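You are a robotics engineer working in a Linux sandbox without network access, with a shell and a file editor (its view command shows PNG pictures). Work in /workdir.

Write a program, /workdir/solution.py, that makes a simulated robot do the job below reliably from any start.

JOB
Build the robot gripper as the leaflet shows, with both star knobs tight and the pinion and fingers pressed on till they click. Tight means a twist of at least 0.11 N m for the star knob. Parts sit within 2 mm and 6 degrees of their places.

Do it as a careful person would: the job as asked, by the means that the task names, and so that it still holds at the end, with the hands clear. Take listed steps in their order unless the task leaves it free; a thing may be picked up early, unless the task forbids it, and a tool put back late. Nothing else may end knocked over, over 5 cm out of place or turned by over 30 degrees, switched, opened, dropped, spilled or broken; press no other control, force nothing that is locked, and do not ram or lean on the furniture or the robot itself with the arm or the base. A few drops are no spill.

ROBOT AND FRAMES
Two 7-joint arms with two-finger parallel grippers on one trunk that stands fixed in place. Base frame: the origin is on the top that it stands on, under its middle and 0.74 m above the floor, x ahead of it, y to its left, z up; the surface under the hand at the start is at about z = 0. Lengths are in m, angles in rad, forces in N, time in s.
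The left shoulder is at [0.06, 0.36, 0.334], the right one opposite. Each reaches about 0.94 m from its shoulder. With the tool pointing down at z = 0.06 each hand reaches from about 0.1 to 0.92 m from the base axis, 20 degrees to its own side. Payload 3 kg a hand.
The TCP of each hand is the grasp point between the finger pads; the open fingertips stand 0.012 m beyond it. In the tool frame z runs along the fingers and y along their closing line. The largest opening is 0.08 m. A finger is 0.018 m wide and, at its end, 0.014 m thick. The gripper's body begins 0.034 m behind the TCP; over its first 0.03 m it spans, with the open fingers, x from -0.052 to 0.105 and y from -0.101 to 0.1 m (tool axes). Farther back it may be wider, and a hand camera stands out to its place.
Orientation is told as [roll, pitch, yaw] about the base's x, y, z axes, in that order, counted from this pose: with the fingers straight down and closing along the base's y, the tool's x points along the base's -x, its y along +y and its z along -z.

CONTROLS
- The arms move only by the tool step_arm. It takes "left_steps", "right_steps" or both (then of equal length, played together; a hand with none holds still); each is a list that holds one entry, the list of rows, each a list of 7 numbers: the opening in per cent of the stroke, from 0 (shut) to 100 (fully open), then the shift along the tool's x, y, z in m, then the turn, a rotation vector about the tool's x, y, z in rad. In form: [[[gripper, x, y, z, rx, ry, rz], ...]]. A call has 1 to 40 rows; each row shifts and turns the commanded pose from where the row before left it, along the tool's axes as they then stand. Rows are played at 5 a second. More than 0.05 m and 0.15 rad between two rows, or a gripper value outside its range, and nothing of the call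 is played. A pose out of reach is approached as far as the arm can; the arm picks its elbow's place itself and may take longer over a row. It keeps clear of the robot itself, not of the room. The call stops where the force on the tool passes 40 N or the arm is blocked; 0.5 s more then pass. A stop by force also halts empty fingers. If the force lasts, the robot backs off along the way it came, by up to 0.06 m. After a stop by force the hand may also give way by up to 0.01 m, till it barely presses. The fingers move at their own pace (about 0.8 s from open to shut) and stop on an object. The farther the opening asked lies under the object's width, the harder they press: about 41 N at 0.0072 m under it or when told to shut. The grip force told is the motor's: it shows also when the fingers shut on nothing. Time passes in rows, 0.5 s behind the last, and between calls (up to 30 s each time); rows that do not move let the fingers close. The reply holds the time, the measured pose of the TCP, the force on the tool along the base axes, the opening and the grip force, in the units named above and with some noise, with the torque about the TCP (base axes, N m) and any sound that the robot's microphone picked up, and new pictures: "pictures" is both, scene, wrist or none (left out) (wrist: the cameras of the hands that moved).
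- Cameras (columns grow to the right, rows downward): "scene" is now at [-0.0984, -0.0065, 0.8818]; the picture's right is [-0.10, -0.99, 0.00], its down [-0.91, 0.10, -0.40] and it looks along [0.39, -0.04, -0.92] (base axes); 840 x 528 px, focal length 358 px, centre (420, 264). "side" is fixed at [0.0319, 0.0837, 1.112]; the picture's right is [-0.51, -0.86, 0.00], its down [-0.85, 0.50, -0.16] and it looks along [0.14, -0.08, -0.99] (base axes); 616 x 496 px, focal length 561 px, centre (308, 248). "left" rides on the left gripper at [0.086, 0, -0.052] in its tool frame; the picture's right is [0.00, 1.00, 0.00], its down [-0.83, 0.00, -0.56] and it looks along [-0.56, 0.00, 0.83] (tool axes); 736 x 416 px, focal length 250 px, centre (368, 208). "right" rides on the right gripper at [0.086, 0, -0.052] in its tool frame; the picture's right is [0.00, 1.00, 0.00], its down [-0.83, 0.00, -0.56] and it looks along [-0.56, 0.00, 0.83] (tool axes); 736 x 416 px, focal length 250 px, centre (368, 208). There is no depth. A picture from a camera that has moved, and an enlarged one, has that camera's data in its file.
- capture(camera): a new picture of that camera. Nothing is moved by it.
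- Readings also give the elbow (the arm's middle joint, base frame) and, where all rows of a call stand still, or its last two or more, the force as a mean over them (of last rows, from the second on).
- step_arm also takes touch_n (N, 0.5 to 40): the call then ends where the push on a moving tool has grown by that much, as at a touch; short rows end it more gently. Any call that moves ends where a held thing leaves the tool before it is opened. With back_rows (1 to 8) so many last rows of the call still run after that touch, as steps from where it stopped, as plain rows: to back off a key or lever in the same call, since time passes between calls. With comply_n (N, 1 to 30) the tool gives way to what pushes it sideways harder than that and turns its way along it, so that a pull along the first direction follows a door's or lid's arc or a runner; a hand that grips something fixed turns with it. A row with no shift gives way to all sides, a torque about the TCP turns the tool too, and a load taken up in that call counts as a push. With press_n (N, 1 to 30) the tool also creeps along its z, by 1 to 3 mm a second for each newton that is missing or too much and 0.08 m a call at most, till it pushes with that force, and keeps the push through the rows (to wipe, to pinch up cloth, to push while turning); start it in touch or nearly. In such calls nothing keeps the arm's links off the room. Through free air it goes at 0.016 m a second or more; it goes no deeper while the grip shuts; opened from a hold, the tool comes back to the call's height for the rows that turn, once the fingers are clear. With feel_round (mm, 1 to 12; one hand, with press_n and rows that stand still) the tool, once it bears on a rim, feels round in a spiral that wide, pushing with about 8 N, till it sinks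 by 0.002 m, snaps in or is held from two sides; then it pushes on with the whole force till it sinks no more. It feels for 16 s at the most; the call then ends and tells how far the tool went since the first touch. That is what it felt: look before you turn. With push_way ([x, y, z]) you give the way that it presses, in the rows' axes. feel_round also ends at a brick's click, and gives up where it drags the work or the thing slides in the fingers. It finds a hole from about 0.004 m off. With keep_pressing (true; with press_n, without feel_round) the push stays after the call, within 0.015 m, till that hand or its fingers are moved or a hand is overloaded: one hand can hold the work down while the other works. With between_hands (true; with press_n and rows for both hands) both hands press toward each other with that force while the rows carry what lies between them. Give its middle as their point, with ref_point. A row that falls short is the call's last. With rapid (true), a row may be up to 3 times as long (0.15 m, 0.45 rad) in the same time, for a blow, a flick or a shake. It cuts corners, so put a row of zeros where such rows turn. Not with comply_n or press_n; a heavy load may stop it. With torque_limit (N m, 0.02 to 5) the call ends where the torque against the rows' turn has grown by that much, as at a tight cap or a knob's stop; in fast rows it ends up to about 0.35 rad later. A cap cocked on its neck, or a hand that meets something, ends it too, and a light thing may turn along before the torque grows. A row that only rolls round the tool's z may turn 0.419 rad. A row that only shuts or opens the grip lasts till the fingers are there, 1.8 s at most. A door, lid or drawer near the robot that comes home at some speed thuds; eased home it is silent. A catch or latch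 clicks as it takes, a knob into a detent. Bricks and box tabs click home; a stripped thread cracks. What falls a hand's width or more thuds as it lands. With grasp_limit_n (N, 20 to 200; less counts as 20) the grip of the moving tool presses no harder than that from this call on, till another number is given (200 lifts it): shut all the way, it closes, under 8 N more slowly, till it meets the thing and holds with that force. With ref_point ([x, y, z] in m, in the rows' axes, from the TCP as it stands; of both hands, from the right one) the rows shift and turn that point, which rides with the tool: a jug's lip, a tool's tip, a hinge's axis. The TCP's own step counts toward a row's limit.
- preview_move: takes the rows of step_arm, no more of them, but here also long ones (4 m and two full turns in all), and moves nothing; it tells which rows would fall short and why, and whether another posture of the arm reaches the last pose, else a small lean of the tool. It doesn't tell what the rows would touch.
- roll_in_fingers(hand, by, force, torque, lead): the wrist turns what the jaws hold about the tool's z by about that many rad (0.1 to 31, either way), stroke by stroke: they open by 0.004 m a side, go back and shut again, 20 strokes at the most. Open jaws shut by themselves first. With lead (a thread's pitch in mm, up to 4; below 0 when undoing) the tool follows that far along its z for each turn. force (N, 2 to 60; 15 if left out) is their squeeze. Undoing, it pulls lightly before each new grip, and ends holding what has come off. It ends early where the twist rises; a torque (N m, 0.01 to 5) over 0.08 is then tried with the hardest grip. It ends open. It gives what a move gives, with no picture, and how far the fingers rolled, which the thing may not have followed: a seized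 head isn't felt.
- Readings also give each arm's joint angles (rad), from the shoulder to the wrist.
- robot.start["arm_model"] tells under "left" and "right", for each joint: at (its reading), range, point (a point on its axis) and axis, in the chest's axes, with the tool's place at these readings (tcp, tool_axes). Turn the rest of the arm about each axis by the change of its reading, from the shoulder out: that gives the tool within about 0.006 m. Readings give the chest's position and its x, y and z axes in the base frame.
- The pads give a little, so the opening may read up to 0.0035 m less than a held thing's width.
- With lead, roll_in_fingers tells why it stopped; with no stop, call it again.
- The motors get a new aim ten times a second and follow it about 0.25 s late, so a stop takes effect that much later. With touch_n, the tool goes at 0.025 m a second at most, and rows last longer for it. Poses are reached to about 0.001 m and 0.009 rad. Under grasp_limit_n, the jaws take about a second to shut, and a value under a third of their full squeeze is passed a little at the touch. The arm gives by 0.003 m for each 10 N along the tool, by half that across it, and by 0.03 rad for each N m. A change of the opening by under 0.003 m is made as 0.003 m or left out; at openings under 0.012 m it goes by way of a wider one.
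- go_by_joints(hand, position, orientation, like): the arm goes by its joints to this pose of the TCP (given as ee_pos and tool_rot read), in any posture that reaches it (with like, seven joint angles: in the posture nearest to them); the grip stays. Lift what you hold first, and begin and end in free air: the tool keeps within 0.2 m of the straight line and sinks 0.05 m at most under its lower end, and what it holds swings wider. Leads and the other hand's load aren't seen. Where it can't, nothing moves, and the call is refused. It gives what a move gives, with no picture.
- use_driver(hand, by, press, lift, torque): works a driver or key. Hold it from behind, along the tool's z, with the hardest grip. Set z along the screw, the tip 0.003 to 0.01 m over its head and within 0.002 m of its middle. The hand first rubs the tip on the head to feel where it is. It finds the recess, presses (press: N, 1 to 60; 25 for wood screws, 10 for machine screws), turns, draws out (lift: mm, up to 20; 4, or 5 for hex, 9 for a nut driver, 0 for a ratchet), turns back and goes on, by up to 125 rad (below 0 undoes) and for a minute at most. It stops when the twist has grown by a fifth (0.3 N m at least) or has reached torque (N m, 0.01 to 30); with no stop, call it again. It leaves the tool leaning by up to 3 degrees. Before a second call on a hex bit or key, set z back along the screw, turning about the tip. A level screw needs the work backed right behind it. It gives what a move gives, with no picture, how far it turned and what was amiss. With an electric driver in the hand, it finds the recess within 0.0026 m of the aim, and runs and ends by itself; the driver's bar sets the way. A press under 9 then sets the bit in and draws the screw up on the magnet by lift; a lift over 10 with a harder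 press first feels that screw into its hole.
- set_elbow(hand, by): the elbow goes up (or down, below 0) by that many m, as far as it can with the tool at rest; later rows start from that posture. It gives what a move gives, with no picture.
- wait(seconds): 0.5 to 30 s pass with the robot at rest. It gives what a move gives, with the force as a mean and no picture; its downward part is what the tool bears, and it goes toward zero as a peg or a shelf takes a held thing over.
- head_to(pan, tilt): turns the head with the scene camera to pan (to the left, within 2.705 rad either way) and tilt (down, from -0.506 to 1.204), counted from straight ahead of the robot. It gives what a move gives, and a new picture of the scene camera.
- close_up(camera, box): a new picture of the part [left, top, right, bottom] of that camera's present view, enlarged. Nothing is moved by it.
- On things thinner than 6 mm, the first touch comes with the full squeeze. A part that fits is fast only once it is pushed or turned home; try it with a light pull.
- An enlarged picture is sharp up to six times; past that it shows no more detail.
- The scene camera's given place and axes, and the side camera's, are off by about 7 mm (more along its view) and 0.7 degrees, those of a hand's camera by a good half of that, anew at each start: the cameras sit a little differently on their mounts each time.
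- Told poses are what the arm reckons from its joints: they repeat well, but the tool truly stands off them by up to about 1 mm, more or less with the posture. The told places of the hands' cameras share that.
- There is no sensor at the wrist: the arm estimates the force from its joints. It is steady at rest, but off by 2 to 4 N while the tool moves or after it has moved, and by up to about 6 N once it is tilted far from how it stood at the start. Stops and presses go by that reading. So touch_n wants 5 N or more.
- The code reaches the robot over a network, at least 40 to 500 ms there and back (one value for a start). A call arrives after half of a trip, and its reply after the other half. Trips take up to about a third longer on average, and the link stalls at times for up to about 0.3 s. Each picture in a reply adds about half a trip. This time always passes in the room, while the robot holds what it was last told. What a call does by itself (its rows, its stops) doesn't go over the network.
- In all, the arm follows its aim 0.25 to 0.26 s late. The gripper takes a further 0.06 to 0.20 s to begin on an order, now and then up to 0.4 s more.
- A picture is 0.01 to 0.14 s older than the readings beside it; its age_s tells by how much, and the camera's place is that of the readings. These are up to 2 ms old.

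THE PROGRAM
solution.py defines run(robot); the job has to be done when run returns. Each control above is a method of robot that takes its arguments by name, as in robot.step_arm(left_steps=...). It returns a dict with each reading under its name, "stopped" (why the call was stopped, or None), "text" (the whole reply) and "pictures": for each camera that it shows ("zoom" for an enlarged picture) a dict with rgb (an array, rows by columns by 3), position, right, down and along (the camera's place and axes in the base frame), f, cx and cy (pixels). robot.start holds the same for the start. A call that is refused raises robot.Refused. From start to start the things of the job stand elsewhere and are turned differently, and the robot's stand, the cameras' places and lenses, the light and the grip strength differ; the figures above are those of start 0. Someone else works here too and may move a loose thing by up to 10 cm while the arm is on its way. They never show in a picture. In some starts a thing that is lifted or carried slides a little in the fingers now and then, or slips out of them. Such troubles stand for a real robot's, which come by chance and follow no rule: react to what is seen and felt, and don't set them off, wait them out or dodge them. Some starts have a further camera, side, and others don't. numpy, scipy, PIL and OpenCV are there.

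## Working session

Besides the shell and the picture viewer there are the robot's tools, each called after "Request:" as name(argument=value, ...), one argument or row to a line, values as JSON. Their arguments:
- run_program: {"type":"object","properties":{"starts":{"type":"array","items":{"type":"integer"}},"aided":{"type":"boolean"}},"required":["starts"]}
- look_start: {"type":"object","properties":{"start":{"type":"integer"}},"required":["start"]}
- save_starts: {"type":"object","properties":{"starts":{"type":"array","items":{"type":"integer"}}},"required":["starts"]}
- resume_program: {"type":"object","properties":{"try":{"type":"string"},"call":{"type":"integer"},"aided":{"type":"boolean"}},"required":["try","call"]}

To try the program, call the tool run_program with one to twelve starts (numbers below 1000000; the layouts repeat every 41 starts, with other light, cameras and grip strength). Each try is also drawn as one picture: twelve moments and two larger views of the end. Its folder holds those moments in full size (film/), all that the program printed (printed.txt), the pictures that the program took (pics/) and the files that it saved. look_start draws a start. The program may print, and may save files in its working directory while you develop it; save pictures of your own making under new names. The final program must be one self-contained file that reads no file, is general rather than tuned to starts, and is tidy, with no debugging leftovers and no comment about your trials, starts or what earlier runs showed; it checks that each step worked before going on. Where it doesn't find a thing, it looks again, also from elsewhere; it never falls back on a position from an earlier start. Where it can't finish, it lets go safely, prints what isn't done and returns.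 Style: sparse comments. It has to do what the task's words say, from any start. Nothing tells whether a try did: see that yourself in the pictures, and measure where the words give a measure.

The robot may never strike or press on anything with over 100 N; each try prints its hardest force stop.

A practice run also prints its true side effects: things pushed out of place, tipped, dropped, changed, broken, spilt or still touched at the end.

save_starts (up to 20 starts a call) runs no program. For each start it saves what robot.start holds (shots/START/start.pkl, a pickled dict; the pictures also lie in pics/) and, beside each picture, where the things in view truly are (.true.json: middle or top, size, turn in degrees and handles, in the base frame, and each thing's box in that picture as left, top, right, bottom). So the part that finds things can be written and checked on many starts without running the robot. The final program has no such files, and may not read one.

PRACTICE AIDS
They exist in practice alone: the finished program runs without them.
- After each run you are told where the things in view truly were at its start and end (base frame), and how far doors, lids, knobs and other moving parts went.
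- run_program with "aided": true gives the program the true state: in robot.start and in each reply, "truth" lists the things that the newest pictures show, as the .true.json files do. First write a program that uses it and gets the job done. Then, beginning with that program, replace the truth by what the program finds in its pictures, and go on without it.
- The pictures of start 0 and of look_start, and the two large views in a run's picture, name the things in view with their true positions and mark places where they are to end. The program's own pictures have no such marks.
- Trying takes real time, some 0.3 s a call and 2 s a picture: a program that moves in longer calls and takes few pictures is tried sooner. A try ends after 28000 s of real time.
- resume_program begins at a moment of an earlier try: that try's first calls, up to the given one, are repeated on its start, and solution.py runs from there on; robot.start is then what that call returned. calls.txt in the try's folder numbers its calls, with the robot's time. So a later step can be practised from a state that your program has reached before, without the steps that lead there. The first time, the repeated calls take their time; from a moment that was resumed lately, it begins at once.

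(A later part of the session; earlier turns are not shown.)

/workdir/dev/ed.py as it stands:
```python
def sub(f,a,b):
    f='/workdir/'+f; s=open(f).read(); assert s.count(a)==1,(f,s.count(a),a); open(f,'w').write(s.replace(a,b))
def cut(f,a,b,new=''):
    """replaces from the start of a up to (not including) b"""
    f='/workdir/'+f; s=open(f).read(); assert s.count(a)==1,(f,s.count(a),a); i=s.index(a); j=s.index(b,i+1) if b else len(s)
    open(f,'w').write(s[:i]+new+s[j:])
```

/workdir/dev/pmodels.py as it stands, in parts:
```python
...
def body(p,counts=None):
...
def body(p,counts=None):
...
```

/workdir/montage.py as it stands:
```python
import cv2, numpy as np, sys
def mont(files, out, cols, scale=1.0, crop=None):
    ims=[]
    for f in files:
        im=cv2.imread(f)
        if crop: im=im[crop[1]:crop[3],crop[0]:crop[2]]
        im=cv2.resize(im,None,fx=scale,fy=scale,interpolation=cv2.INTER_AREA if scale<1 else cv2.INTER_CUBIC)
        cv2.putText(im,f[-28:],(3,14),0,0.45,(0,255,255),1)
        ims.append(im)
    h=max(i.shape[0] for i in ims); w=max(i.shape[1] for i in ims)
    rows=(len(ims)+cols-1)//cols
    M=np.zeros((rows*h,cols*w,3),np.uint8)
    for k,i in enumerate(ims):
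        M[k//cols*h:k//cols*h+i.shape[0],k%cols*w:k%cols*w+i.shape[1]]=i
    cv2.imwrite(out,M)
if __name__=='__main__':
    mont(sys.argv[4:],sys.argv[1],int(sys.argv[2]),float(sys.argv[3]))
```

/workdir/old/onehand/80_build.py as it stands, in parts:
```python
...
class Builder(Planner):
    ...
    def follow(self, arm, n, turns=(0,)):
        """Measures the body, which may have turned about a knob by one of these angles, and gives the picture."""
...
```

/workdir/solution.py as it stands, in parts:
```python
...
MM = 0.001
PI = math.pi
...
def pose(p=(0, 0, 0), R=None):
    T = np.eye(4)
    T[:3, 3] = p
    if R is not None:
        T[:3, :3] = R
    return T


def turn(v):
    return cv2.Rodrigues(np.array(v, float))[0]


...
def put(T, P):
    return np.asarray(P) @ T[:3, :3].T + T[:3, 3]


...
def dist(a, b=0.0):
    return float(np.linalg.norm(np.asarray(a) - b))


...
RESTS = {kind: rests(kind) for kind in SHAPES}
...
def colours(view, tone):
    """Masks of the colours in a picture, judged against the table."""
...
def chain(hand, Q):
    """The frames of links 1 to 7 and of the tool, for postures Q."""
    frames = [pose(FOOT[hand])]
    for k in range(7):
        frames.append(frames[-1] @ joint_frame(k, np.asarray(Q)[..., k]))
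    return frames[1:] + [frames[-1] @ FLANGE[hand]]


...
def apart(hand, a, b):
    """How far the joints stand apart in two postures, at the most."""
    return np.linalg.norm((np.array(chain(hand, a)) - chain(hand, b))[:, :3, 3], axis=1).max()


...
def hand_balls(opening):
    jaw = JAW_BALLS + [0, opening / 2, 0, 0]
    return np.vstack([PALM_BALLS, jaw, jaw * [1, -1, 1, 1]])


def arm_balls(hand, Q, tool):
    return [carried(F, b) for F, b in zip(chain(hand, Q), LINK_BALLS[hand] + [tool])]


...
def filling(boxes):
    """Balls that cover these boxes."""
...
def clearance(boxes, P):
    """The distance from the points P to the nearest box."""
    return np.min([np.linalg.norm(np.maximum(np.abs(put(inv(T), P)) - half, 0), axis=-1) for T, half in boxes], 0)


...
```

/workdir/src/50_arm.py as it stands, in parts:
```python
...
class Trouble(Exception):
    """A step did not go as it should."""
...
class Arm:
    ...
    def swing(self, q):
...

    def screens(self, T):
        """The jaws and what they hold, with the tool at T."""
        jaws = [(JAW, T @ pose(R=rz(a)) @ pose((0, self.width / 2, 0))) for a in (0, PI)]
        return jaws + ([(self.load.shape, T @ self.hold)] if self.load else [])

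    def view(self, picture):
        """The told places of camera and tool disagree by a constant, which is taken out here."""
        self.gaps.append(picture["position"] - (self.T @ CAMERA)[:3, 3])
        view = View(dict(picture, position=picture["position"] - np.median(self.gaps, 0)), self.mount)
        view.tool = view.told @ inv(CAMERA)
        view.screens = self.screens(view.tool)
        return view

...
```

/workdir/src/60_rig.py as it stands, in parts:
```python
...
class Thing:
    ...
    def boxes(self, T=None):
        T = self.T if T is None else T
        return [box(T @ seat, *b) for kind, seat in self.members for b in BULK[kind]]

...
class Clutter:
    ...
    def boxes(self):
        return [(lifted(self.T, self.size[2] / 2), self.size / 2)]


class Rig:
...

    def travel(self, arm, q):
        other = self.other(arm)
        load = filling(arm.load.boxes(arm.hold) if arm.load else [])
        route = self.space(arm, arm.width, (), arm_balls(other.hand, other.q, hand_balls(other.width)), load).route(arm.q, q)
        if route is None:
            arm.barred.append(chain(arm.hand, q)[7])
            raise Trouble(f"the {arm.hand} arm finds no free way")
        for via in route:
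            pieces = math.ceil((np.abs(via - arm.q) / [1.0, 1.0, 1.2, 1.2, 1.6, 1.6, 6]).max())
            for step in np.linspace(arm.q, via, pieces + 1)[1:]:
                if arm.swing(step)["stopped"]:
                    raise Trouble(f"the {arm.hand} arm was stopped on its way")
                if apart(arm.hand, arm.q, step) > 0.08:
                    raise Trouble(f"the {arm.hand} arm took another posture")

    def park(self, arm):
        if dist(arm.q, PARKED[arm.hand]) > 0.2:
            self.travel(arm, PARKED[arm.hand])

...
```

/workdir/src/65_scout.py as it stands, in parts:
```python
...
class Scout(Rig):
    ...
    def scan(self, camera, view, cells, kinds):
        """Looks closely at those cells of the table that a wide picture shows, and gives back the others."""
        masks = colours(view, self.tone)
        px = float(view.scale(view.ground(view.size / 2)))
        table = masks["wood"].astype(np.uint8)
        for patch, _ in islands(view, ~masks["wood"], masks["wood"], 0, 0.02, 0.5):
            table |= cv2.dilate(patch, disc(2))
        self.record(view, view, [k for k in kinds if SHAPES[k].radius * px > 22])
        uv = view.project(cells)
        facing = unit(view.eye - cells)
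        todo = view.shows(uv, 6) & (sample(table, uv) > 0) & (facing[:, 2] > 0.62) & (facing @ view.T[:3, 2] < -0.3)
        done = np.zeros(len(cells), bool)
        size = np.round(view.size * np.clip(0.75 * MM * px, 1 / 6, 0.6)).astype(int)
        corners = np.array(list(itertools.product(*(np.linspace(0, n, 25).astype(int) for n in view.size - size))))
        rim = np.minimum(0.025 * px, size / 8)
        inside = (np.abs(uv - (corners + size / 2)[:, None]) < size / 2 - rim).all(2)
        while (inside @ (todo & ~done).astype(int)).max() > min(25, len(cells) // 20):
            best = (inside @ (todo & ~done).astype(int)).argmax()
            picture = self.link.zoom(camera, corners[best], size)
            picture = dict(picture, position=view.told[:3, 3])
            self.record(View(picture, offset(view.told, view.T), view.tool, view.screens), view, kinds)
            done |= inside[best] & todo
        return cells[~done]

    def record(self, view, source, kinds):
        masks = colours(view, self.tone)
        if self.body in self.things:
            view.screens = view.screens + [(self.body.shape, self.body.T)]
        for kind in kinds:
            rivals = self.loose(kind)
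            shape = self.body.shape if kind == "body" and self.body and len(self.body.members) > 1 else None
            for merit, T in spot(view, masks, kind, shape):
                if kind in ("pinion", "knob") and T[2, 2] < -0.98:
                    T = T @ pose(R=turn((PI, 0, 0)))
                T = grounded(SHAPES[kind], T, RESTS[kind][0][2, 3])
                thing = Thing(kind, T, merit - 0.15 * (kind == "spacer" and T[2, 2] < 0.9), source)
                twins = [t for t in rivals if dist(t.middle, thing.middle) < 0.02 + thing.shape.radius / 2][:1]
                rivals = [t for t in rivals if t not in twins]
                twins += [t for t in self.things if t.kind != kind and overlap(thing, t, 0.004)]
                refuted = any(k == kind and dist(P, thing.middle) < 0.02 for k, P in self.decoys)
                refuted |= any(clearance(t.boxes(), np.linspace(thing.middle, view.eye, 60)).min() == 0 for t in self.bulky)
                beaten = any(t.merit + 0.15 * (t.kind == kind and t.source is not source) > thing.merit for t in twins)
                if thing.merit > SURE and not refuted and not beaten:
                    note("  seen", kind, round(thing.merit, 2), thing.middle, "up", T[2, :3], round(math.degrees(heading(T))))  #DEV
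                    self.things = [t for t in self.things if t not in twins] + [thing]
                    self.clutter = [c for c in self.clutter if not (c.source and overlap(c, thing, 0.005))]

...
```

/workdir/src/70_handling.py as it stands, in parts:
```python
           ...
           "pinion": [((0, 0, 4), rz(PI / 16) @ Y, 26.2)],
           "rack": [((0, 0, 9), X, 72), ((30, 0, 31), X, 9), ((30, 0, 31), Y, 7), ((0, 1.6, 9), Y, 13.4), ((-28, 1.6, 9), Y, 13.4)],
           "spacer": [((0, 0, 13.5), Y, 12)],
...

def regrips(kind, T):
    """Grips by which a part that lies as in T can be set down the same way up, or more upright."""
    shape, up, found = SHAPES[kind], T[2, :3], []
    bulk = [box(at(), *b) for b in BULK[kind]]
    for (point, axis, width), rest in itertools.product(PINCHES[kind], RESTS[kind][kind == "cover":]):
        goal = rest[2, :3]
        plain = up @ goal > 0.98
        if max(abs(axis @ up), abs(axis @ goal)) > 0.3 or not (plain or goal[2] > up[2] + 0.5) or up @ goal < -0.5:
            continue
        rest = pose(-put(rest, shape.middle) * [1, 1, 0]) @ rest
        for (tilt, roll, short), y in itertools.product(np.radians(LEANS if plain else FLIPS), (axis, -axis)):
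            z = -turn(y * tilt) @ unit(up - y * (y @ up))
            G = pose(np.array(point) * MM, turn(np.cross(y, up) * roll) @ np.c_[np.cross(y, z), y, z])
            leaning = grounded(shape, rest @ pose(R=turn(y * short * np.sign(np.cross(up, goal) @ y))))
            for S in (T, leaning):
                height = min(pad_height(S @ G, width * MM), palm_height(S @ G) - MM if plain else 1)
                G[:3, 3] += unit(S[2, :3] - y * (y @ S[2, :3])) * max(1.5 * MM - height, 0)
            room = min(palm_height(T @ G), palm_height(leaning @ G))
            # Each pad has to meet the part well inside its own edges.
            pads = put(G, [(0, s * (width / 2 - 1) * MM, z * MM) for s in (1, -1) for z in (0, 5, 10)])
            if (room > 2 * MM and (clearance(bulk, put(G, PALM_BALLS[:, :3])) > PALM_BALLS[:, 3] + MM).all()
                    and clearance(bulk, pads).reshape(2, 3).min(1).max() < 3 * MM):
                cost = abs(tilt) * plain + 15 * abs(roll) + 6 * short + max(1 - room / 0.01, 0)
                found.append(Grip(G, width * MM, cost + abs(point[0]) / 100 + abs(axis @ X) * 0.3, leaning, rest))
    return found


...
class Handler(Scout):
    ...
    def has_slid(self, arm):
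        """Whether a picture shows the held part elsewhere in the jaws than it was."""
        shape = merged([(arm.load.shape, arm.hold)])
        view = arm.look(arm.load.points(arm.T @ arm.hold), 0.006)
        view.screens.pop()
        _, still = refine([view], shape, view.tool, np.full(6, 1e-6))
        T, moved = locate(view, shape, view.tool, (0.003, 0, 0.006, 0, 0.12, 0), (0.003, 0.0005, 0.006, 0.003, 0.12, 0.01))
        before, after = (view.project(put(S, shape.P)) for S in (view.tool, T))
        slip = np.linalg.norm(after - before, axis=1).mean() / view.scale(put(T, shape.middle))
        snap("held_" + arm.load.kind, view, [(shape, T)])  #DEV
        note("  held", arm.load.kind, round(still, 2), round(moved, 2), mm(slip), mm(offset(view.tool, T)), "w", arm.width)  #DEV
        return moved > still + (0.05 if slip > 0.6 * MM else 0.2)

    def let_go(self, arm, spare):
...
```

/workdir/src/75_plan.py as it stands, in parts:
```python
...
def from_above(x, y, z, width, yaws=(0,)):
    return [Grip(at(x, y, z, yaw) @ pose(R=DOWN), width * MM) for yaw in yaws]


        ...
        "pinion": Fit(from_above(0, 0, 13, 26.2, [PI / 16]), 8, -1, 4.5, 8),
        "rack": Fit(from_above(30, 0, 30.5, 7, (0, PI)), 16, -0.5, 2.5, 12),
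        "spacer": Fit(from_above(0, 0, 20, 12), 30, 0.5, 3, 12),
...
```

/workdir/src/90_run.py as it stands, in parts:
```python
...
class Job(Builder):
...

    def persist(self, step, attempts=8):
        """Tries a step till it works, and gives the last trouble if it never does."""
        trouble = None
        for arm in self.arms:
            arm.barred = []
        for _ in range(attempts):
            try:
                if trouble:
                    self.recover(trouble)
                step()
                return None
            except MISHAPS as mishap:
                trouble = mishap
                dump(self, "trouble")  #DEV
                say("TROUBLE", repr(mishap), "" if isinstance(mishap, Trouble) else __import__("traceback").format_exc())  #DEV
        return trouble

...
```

```bash
cd /workdir; for d in runs/031_*; do grep -A3 "  held " $d/log.txt | awk -v d=${d##*start} '/held/{if(p)print d,p; p=$0} /slid in/{print d,p,"  <<< SLID"; p=""} END{if(p)print d,p}'; done | sed 's/\[[0-9]* t[0-9]*\] *held//' | sort -k2,2 -k5,5n | awk '$5>=0.5 || /SLID/' | cut -c1-120
```

```text
48  cover 0.12 0.63 2.3 [-0.   0.1  2.6  1.2 -1.7 -8.4] w 0.0552   <<< SLID
52  cover 0.06 0.39 5.3 [-0.   0.3  6.4  0.3 -0.7 -5.2] w 0.0549   <<< SLID
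52  finger 0.5 0.79 0.2 [ 0.2  0.1 -0.2  1.3  5.8 -6.5] w 0.014   <<< SLID
52  finger 0.54 0.78 0.2 [ 0.3 -0.1 -0.4  2.2  8.4  2.8] w 0.014   <<< SLID
64  finger 0.48 0.73 0.2 [-0.1 -0.1  0.2  5.4 -3.3  7.3] w 0.0141   <<< SLID
43  finger 0.53 0.79 0.3 [ 0.4 -0.1 -0.3  4.1 -5.4 24.4] w 0.0139   <<< SLID
45  knob 0.15 0.39 1.0 [-0.1 -0.   1.2  0.4  4.  -3.1] w 0.0186   <<< SLID
81  knob 0.08 0.3 1.2 [-0.1  0.   1.3 -0.3 12.7  3.3] w 0.0187   <<< SLID
43  rack 0.5 0.72 0.1 [ 0.1 -0.  -0.1 -0.3  3.9  3.1] w 0.0063   <<< SLID
48  rack 0.42 0.63 0.1 [-0.1  0.   0.1  1.8 -3.1  4.6] w 0.0062   <<< SLID
64  rack 0.37 0.64 0.1 [ 0.1 -0.  -0.  -1.2  3.6  4.1] w 0.0061   <<< SLID
47  rack 0.26 0.48 0.2 [-0.1  0.   0.1  2.3 -4.4 -7. ] w 0.0064   <<< SLID
53  rack 0.32 0.6 0.2 [ 0.1  0.1 -0.  -1.   5.3  3.3] w 0.0064   <<< SLID
62  rack 0.3 0.54 0.2 [-0.1  0.1  0.1 -1.   9.2  2.4] w 0.0065   <<< SLID
64  rack 0.33 0.64 0.2 [ 0.2 -0.1  0.  -1.1  4.5 -3.6] w 0.0061   <<< SLID
71  rack 0.32 0.54 0.2 [ 0.2 -0.1 -0.2 -1.7  6.6  6.1] w 0.0065   <<< SLID
52  rack 0.26 0.57 0.3 [-0.1  0.1  0.2 -0.5  9.4  6.7] w 0.0062   <<< SLID
71  rack 0.32 0.63 0.3 [ -0.    0.    0.4   1.1 -10.    6.5] w 0.0065   <<< SLID
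81  rack 0.3 0.64 0.4 [  1.    0.1   0.2   0.2 -18.2   4.2] w 0.0063   <<< SLID
64  rack 0.45 0.61 0.6 [  0.8   0.1  -0.1   0.3 -22.4   0.2] w 0.0061
45  rack 0.24 0.5 0.7 [ 0.9  0.1  0.4  2.3 -5.6 -2.2] w 0.0062   <<< SLID
65  servo 0.25 0.31 0.5 [ -0.9  -0.    0.3   0.3 -24.4   6.6] w 0.0192
43  servo 0.17 0.42 4.6 [ 0.7 -0.   4.5 -0.2 23.7  4.4] w 0.0189   <<< SLID
71  spacer 0.12 0.8 0.6 [ 0.5 -0.   0.3 -0.1  4.1  0. ] w 0.0105   <<< SLID
47  tip 0.55 0.78 0.2 [ 0.9  0.1 -0.5  1.   2.4  0.7] w 0.0202   <<< SLID
47  tip 0.24 0.78 1.1 [ 0.  -0.   1.1  1.2  2.2 -1.2] w 0.0202   <<< SLID
```

```bash
cd /workdir; cat dev/ed.py; cat dev/hooks.py | head -120; cat dev/resume.py; cat build.py
```

```text
def sub(f,a,b):
    f='/workdir/'+f; s=open(f).read(); assert s.count(a)==1,(f,s.count(a),a); open(f,'w').write(s.replace(a,b))
def cut(f,a,b,new=''):
    """replaces from the start of a up to (not including) b"""
    f='/workdir/'+f; s=open(f).read(); assert s.count(a)==1,(f,s.count(a),a); i=s.index(a); j=s.index(b,i+1) if b else len(s)
    open(f,'w').write(s[:i]+new+s[j:])


import os, pickle, time as _time, json as _json
np.set_printoptions(precision=3, suppress=True, linewidth=200)
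_LOG = open("log.txt", "w") if not os.path.exists("/workdir/dev/OFFLINE_" + str(os.getpid())) else None
_S = {"calls": 0, "t": 0.0, "pic": 0, "cap": 1600, "truth": []}


def note(*a):
    line = " ".join(str(x) for x in a)
    if _LOG:
        _LOG.write(f"[{_S['calls']} t{_S['t']:.0f}] {line}\n"); _LOG.flush()


def say(*a):
    note(*a); print(f"[{_S['calls']}]", *a)


def trace(control, arguments, reply):
    _S["calls"] += 1
    if _S["calls"] > _S["cap"]: raise SystemError("too many calls")
    _S["t"] = reply.get("time", _S["t"])
    if reply.get("truth"): _S["truth"] = reply["truth"]
    if control not in ("close_up", "capture"):
        extra = [l for l in reply["text"].splitlines() if not l.startswith(("left_", "right_", "time", "chest", "head pan", "left joints", "right joints"))]
        extra = " | ".join(extra)
        if extra.strip(): note("      >", control, {k: v for k, v in arguments.items() if not k.endswith("steps") and k not in ("like", "position", "orientation")}, extra[:500])


def snap(name, view, items):
    im = view.rgb[..., ::-1].copy()
    for k, (shape, T) in enumerate(items):
        idx, uv, n, w = view.edges(shape, T, margin=0)
        for p in uv[::2]:
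            cv2.circle(im, (int(round(p[0] * 16)), int(round(p[1] * 16))), 12, [(0, 255, 0), (255, 0, 255), (255, 255, 0), (0, 255, 255)][k % 4], -1, cv2.LINE_AA, 4)
    if view.tool is not None: im = im[::-1, ::-1]
    cv2.imwrite(f"s{_S['calls']:04d}_{name}.jpg", im, [cv2.IMWRITE_JPEG_QUALITY, 90])
    pickle.dump(dict(told=view.told, T=view.T, f=view.f, c=view.c, tool=view.tool, poses=[T for _, T in items]), open(f"s{_S['calls']:04d}_{name}.pkl", "wb"))
VERBOSE = False


def mm(x): return np.round(np.asarray(x) * 1000, 1)


def dump(job, name, left=None):
    state = dict(truth=_S["truth"], left=left, tone=job.tone, decoys=job.decoys, clicks=job.link.clicks - job.clicks,
                 things=[(t.kind, t.T, t.merit, t.source is not None, t.members, t is job.body) for t in job.things],
                 bulky=[(t.kind, t.T) for t in job.bulky], clutter=[(t.T, t.size) for t in job.clutter],
                 arms=[dict(mount=a.mount, calibrated=a.calibrated, opening=a.opening, gaps=a.gaps[-30:], aim=a.aim) for a in job.arms],
                 q=[a.q for a in job.arms], loads=[a.load and (a.load.kind, a.hold, tuple(a.grip)) for a in job.arms],
                 now={k: v for k, v in job.link.now.items() if k not in ("pictures", "truth")})
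    pickle.dump(state, open(f"c{_S['calls']:04d}_{name.split()[-1]}.state", "wb"))


def restore(job, state):
    class Source: slack = 0.012
    job.tone, job.decoys, job.things = state["tone"], state["decoys"], []
    for kind, T, merit, source, members, is_body in state["things"]:
        t = Thing(kind, T, merit, Source() if source else None); t.members = members; t.set_member(0, *members[0])
        job.things.append(t)
        if is_body: job.body = t
    job.bulky = [Bulky(k, (*T[:2, 3], heading(T))) for k, T in state["bulky"]]
    job.clutter = [Clutter(T, size) for T, size in state["clutter"]]
    for a, d in zip(job.arms, state["arms"]): vars(a).update(d)


STATE = None
def resumed(job, tasks):
    if not STATE: return tasks
    restore(job, STATE)
    return tasks[-STATE["left"]:]
def checkpoint(job, name, left): note("##", name); dump(job, name, left)
def tell(r):
    return " | ".join(l for l in r["text"].splitlines() if not l.startswith(("left_", "right_", "time", "chest", "head pan", "left joints", "right joints")))[:600]
"""resume.py statefile [extra.py]: builds a solution that goes on from a checkpoint"""
import sys, base64, subprocess, os
f=sys.argv[1]; n=int(os.path.basename(f)[1:5])
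open('/workdir/dev/xres.py','w').write(f'''import base64
STATE = pickle.loads(base64.b64decode({base64.b64encode(open(f,"rb").read())!r}))
_S["calls"] = {n}
_run = run
def run(robot):
    robot.start = dict(STATE["now"], pictures={{}})
    _run(robot)
''')
subprocess.run(['python','/workdir/build.py','/workdir/dev/xres.py']+sys.argv[2:])
print('resume at call',n)
"""build.py [final] [extra files]: concatenates src into solution.py"""
import glob, sys
final = 'final' in sys.argv
text = ''.join(open(f).read() for f in sorted(glob.glob('/workdir/src/[0-9]*.py')))
if final:
    text = ''.join(l for l in text.splitlines(True) if '#DEV' not in l)
else:
    text += open('/workdir/dev/hooks.py').read()
    for f in sys.argv[1:]:
        text += '\n\n' + open(f).read()
compile(text, 'solution.py', 'exec')
open('/workdir/solution.py', 'w').write(text)
print(len(text.splitlines()), 'lines')
```

```bash
cd /workdir; cat > /tmp/e1.py <<'EOF'
import sys; sys.path.insert(0,'/workdir/dev')
from ed import *
sub('src/65_scout.py','''        masks = colours(view, self.tone)
        if self.body in self.things:
            view.screens = view.screens + [(self.body.shape, self.body.T)]
''','''        masks, work = colours(view, self.tone), [t for t in self.things if t is self.body]
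        view.screens = view.screens + [(t.shape, t.T) for t in work]
''')
sub('src/65_scout.py','''                refuted |= any(clearance(t.boxes(), np.linspace(thing.middle, view.eye, 60)).min() == 0 for t in self.bulky)
''','''                sight = np.linspace(thing.middle, view.eye, 200)
                refuted |= any(clearance(t.boxes(), sight).min() == 0 for t in self.bulky + work)
''')
sub('src/75_plan.py','from_above(30, 0, 30.5, 7, (0, PI))','from_above(30, 0, 32.5, 7, (0, PI))')
sub('src/70_handling.py','((30, 0, 31), X, 9), ((30, 0, 31), Y, 7)','((30, 0, 33), Y, 7)')
sub('src/70_handling.py','''def regrips(kind, T):''','''def fouls(shape, G, width):
    """Whether jaws at G would meet a part anywhere but on the faces that they are to hold."""
    jaw = np.array(list(itertools.product(np.linspace(-9, 9, 5), width / 2 + np.array([1.5, 6, 12]), np.linspace(-4, 12, 5))))
    P = put(G, np.vstack([jaw, jaw * [1, -1, 1]]) * MM)
    return any(((P @ hull[:, :3].T + hull[:, 3]).max(1) < MM).any() for _, hull in shape.solids)


def regrips(kind, T):''')
sub('src/70_handling.py','''            G = pose(np.array(point) * MM, turn(np.cross(y, up) * roll) @ np.c_[np.cross(y, z), y, z])
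''','''            square = np.c_[np.cross(y, z), y, z]
            G = pose(np.array(point) * MM, turn(np.cross(y, up) * roll) @ square)
''')
sub('src/70_handling.py','''min(1).max() < 3 * MM):''','''min(1).max() < 3 * MM
                    and not fouls(shape, pose(G[:3, 3], square), width)):''')
sub('src/70_handling.py','''        return moved > still + (0.05 if slip > 0.6 * MM else 0.2)
''','''        return moved > still + 0.05 and slip > 0.6 * MM or moved > still + 0.2 and dist(T[:3, 3], view.tool[:3, 3]) > 1.2 * MM
''')
sub('src/90_run.py','attempts=8','attempts=14')
cut('src/60_rig.py','    def travel(self, arm, q):','    def park(self','''    def travel(self, arm, q):
        """Brings an arm to a posture, and plans anew where it strays."""
        other = self.other(arm)
        load = filling(arm.load.boxes(arm.hold) if arm.load else [])
        space = self.space(arm, arm.width, (), arm_balls(other.hand, other.q, hand_balls(other.width)), load)
        for _ in range(4):
            route = space.route(arm.q, q)
            if route is None:
                break
            if all(arm.follow(via) for via in route):
                return
        arm.barred.append(chain(arm.hand, q)[7])
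        raise Trouble(f"the {arm.hand} arm finds no free way")

''')
sub('src/50_arm.py','''    def screens(self, T):''','''    def follow(self, q):
        """Goes straight by the joints to a posture, and tells whether the arm kept to that way."""
        pieces = math.ceil((np.abs(q - self.q) / [1.0, 1.0, 1.2, 1.2, 1.6, 1.6, 6]).max())
        for step in np.linspace(self.q, q, pieces + 1)[1:]:
            if self.swing(step)["stopped"]:
                raise Trouble(f"the {self.hand} arm was stopped on its way")
            if apart(self.hand, self.q, step) > 0.08:
                return False
        return True

    def screens(self, T):''')
EOF
python /tmp/e1.py && python build.py && cat > /tmp/t1.py <<'EOF'
import sys,os,time
open("/workdir/dev/OFFLINE_"+str(os.getpid()),"w")
sys.path.insert(0,'/workdir')
import solution as S
os.remove("/workdir/dev/OFFLINE_"+str(os.getpid()))
import numpy as np
f0=S.fouls
for kind in S.SHAPES:
    for n,T in enumerate(S.RESTS[kind]):
        t=time.time(); S.fouls=f0; a=S.regrips(kind,T); dt=time.time()-t
        S.fouls=lambda *a:False; b=S.regrips(kind,T)
        r=lambda g:sum(x.rest[2,2]>T[2,2]+0.3 for x in g)
        print(kind,n,np.round(T[2,:3],2),len(b),len(a),'rising',r(b),r(a),round(dt,2))
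EOF
python /tmp/t1.py; cat dev/allmock.sh; sed -n 1,200p dev/mock.py | cut -c1-200
```

```text
2365 lines
body 0 [0. 0. 1.] 270 270 rising 0 0 0.61
servo 0 [0. 0. 1.] 452 452 rising 0 0 0.41
servo 1 [0. 1. 0.] 92 92 rising 10 10 0.22
servo 2 [-0. -1.  0.] 92 92 rising 10 10 0.22
servo 3 [0.96 0.   0.27] 252 252 rising 36 36 0.36
servo 4 [-0.96  0.    0.27] 252 252 rising 36 36 0.29
servo 5 [ 0.27  0.   -0.96] 448 448 rising 21 21 0.53
pinion 0 [0. 0. 1.] 24 24 rising 0 0 0.13
pinion 1 [0.98 0.2  0.  ] 185 185 rising 3 3 0.28
pinion 2 [-0.  0. -1.] 27 27 rising 3 3 0.18
rack 0 [0. 0. 1.] 572 516 rising 0 0 0.81
rack 1 [0. 1. 0.] 31 31 rising 3 3 0.23
rack 2 [-0. -1.  0.] 31 31 rising 3 3 0.19
rack 3 [ 0.29  0.   -0.96] 658 468 rising 18 18 0.88
spacer 0 [0. 0. 1.] 170 170 rising 0 0 0.16
spacer 1 [1.   0.07 0.  ] 91 91 rising 3 3 0.21
cover 0 [0. 0. 1.] 50 50 rising 0 0 0.53
cover 1 [0. 0. 1.] 50 50 rising 0 0 0.54
knob 0 [0. 0. 1.] 160 160 rising 0 0 0.24
knob 1 [0. 1. 0.] 141 141 rising 3 3 0.18
knob 2 [-0.  0. -1.] 163 163 rising 3 3 0.29
finger 0 [0. 0. 1.] 642 642 rising 0 0 0.51
finger 1 [ 0.99  0.   -0.11] 324 298 rising 16 16 0.57
finger 2 [-0.99  0.   -0.11] 324 298 rising 16 16 0.58
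finger 3 [ 0.    1.   -0.03] 388 192 rising 24 24 0.35
finger 4 [-0.   -0.9  -0.44] 179 179 rising 1 1 0.2
tip 0 [0. 0. 1.] 420 420 rising 0 0 0.32
tip 1 [1. 0. 0.] 103 103 rising 3 3 0.16
tip 2 [0. 1. 0.] 187 187 rising 3 3 0.17
tip 3 [-0.  0. -1.] 426 426 rising 6 6 0.38
cd /workdir
L=${@:-$(seq 0 40)}
echo $L | tr ' ' '\n' | timeout 1500 xargs -P2 -n1 python dev/mock.py > /tmp/m0.txt 2>&1
sort -V /tmp/m0.txt | sed 's/Not done.*//; s/shift finger True up/F/g; s/The gripper is built./OK/; s/site \[[^|]*None | //; s/shift //g; s/ True / /g; s/ *0.031//g; s/TROUBLE Trouble/!/g; s/\(\.[0-9][0-9]\)[0-9]\{5,\}/\1/g; s/  */ /g; s/Stopped, since.*/STOP/' | cut -c1-380
"""Kinematic mock: vision returns the belief, the arms follow by IK. usage: mock.py [-v] layouts..."""
import sys, time, os
os.environ["OMP_NUM_THREADS"] = os.environ["OPENBLAS_NUM_THREADS"] = "1"
sys.path.insert(0, '/workdir/dev')
import lib
from tr import true_parts, things, start, NAMES
g = vars(lib)
globals().update({k: v for k, v in g.items() if not k.startswith('__')})
V = '-v' in sys.argv
EV = []
def ev(*a):
    line = " ".join(map(str, a))
    if line not in EV[-3:]: EV.append(line)
    if V: print(*a)
g['note'] = (lambda *a: print("   ", *a) if not str(a[0]).startswith(("   rows", "   swing")) else None) if V else (lambda *a: None)
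g['say'] = ev
g['_S'] = {"truth": []}
g['dump'] = lambda *a: None
g['resumed'] = lambda job, tasks: tasks
g['checkpoint'] = lambda job, name, left: ev("##", name) if V else None
g['print'] = ev


class Fake:
    class Refused(Exception): pass
    def __init__(self, s):
        st = start(s); self.pictures = st["pictures"]
        self.q = {h: SIGN[h] * np.array(st[h + "_joint angles"]) + ZERO[h] for h in HANDS}
        self.w = {h: 0.08 for h in HANDS}; self.expect = 0; self.t = 0; self.n = 0; self.short = 0
        self.aim = {h: chain(h, self.q[h])[7] for h in HANDS}
        self.start = dict(self.reply(), pictures=self.pictures)
    def reply(self, text="", stopped=None):
        self.n += 1
        if self.n > 1500: raise SystemError("too many calls")
        r = dict(text=text, stopped=stopped, time=self.t)
        for h in HANDS:
            T = chain(h, self.q[h])[7]
            r.update({h + "_ee_pos": T[:3, 3], h + "_tool_rot": Rotation.from_matrix(T[:3, :3] @ DOWN).as_euler("xyz"), h + "_grip_width": self.w[h],
                      h + "_joint angles": (self.q[h] - ZERO[h]) * SIGN[h], h + "_contact_force": np.zeros(3)})
        return r
    def ik(self, h, T):
        q = self.q[h]
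        f = postures(h, T, q7=np.clip(q[6] + np.linspace(-0.5, 0.5, 101), -2.85, 2.85), margin=0.0)
        if not len(f): return None
        b = f[np.linalg.norm(f - q, axis=1).argmin()]
        return b if dist(b, q) < 0.7 or apart(h, b, q) < 0.06 else None
    def step_arm(self, left_steps=None, right_steps=None, **o):
        h = "left" if left_steps else "right"; rows = (left_steps or right_steps)[0]
        assert 1 <= len(rows) <= 40
        short = False
        for r in rows:
            assert 0 <= r[0] <= 100 and dist(r[1:4]) <= 0.05 and dist(r[4:]) <= (0.419 if dist(r[1:6]) < 1e-9 else 0.15), r
            self.aim[h] = nudge(self.aim[h], np.array(r[1:]))
            q = self.ik(h, self.aim[h]) if dist(r[1:6]) > 1e-9 else self.q[h] + np.eye(7)[6] * r[6]
            if q is not None and abs(q[6]) > 2.87: q = None
            if q is None: short = True; self.short += 1; V and ev("  SHORT", h, np.round(self.aim[h][:3, 3], 3), np.round(self.q[h], 2))
            else: self.q[h] = q
            self.w[h] = r[0] * 0.0008 if r[0] > 0 else self.w[h] if self.w[h] <= self.expect + 1e-6 or self.held.get(h) else self.expect
            self.held[h] = r[0] == 0
            self.t += max(0.2, dist(r[1:4]) / 0.025 * ("touch_n" in o))
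        self.t += 0.8
        if short: self.aim[h] = chain(h, self.q[h])[7]
        return self.reply(("heard: snap" if "press_n" in o else "") + ("\nout of reach" if short else ""))
    held = {}
    def go_by_joints(self, hand, position, orientation, like):
        q = SIGN[hand] * np.array(like) + ZERO[hand]
        self.t += 1.5 + np.abs(q - self.q[hand]).max() * 1.0
        self.q[hand] = q; self.aim[hand] = chain(hand, q)[7]
        return self.reply()
    def roll_in_fingers(self, hand, by, **o):
        self.t += 3 * by; self.w[hand] = 0.027; self.held[hand] = False; self.rolls = getattr(self, "rolls", 0) + 1
        self.q[hand] = self.q[hand] + np.eye(7)[6] * by; self.aim[hand] = chain(hand, self.q[hand])[7]
        return self.reply("rose to the torque" if self.rolls % 4 == 0 or o["force"] > 20 else "")


class Blind:
    def __init__(self, tool): self.screens, self.tool = [], tool
def look(self, *a, **k): self.link.robot.t += 0.5; self.link.robot.n += 1; return Blind(self.T)
Arm.look = look
_shut = Arm.shut
def shut(self, width): self.link.robot.expect = width; return _shut(self, width)
Arm.shut = shut
g['triangulate'] = lambda steep, low, shape, T, spin: (T, 1.0)
g['slide'] = lambda view, shape, T, *a, **k: (T, 1.0)
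g['hand_eye'] = lambda views, shape, T: (np.zeros(6), T)
Job.glance = lambda *a, **k: None
Job.has_slid = lambda *a: False
def measure(self, view, n, ranges):
    kind, S = self.body.members[n]
    return (lifted(S, -1.0 * MM) if kind == "knob" and S[2, 3] > 0.0535 else S), 1.0
Job.measure = measure
def identify(self, arm, thing):
    thing.source, thing.merit = None, 1.0
    return arm.look()
Job.identify = identify
def search(self, kind, near=None): raise SystemError("search " + kind)
Job.search = search
def survey(self):
    self.things, self.bulky, self.clutter = [], [], [Clutter(at(600), (0.44, 2.4, 0.29))]
    for arm in self.arms: arm.glide(pose((-0.04, 0, max(0.36 - arm.T[2, 3], 0))) @ arm.T)
    for arm in self.arms: self.park(arm)
    self.clutter = []
    populate(self, LAYOUT)
def populate(self, s):
    for kind, T in true_parts(s):
        self.things.append(Thing(kind, grounded(SHAPES[kind], T, RESTS[kind][0][2, 3]), 0.6, object()))
    for t in things(s):
        c, yaw = np.array(t["centre"]), math.radians(t["yaw"])
        if t["name"] == "leaflet":
            a = wrap(yaw + PI / 2, PI); self.bulky.append(Bulky("leaflet", (*(c[:2] - 0.0965 * np.array([math.cos(a), math.sin(a)])), a)))
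        elif "carton of" in t["name"]: self.bulky.append(Bulky("carton", (*c[:2], wrap(yaw, PI / 2))))
        elif t["name"] not in NAMES and t["foot_top_z"][1] > 0:
            self.clutter.append(Clutter(pose((*c[:2], 0), rz(yaw)), (*t["size"][:2], t["foot_top_z"][1])))
    ev("missing", [k for k, n in (("body",1),("servo",1),("pinion",1),("rack",2),("spacer",2),("cover",1),("knob",2),("finger",2),("tip",2)) if len(self.loose(k)) < n]) if len(self.things) < 14 else N
Job.survey = survey
_shift = Job.shift
def shift(self, thing, prospect):
    before = thing.T; t0 = time.process_time()
    r = _shift(self, thing, prospect)
    ev("shift", thing.kind, r, "up" if thing.T[2, 2] > before[2, 2] + 0.3 else "", np.round(thing.T[:2, 3], 2), f"{time.process_time() - t0:.0f}s")
    return r
Job.shift = shift

if __name__ == "__main__":
    for LAYOUT in [int(a) for a in sys.argv[1:] if a.isdigit()]:
        EV.clear(); Fake.held = {}; robot = Fake(LAYOUT); t0 = time.process_time()
        try: lib.run(robot)
        except SystemError as e: ev("ABORT", e)
        print(f"L{LAYOUT} calls {robot.n} t {robot.t:.0f} short {robot.short} cpu {time.process_time() - t0:.0f} |", " | ".join(e[:150] for e in EV[:30]) if not V else "", flush=True)
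```

```bash
cd /workdir; ls runs/031_start85 | grep jpg | grep "see_body" | tr '\n' ' '; cd runs; python ../montage.py /tmp/m.png 3 0.7 $(ls 031_start85/s*see_body.jpg | sed -n '2p;5p;9p;17p') $(ls 031_start64/s*see_body.jpg | sed -n '2p;5p') $(ls 031_start43/s*see_body.jpg | sed -n '3p;20p;28p')
```

```text
s0019_see_body.jpg s0026_see_body.jpg s0029_see_body.jpg s0045_see_body.jpg s0052_see_body.jpg s0078_see_body.jpg s0086_see_body.jpg s0100_see_body.jpg s0114_see_body.jpg s0124_see_body.jpg s0132_see_body.jpg s0142_see_body.jpg s0150_see_body.jpg s0153_see_body.jpg s0163_see_body.jpg s0171_see_body.jpg s0181_see_body.jpg s0191_see_body.jpg s0220_see_body.jpg s0227_see_body.jpg s0237_see_body.jpg s0247_see_body.jpg s0255_see_body.jpg s0259_see_body.jpg s0317_see_body.jpg s0340_see_body.jpg s0350_see_body.jpg s0358_see_body.jpg s0365_see_body.jpg s0425_see_body.jpg s0453_see_body.jpg s0464_see_body.jpg s0501_see_body.jpg s0514_see_body.jpg s0524_see_body.jpg s0534_see_body.jpg s0537_see_body.jpg s0566_see_body.jpg s0576_see_body.jpg 
```

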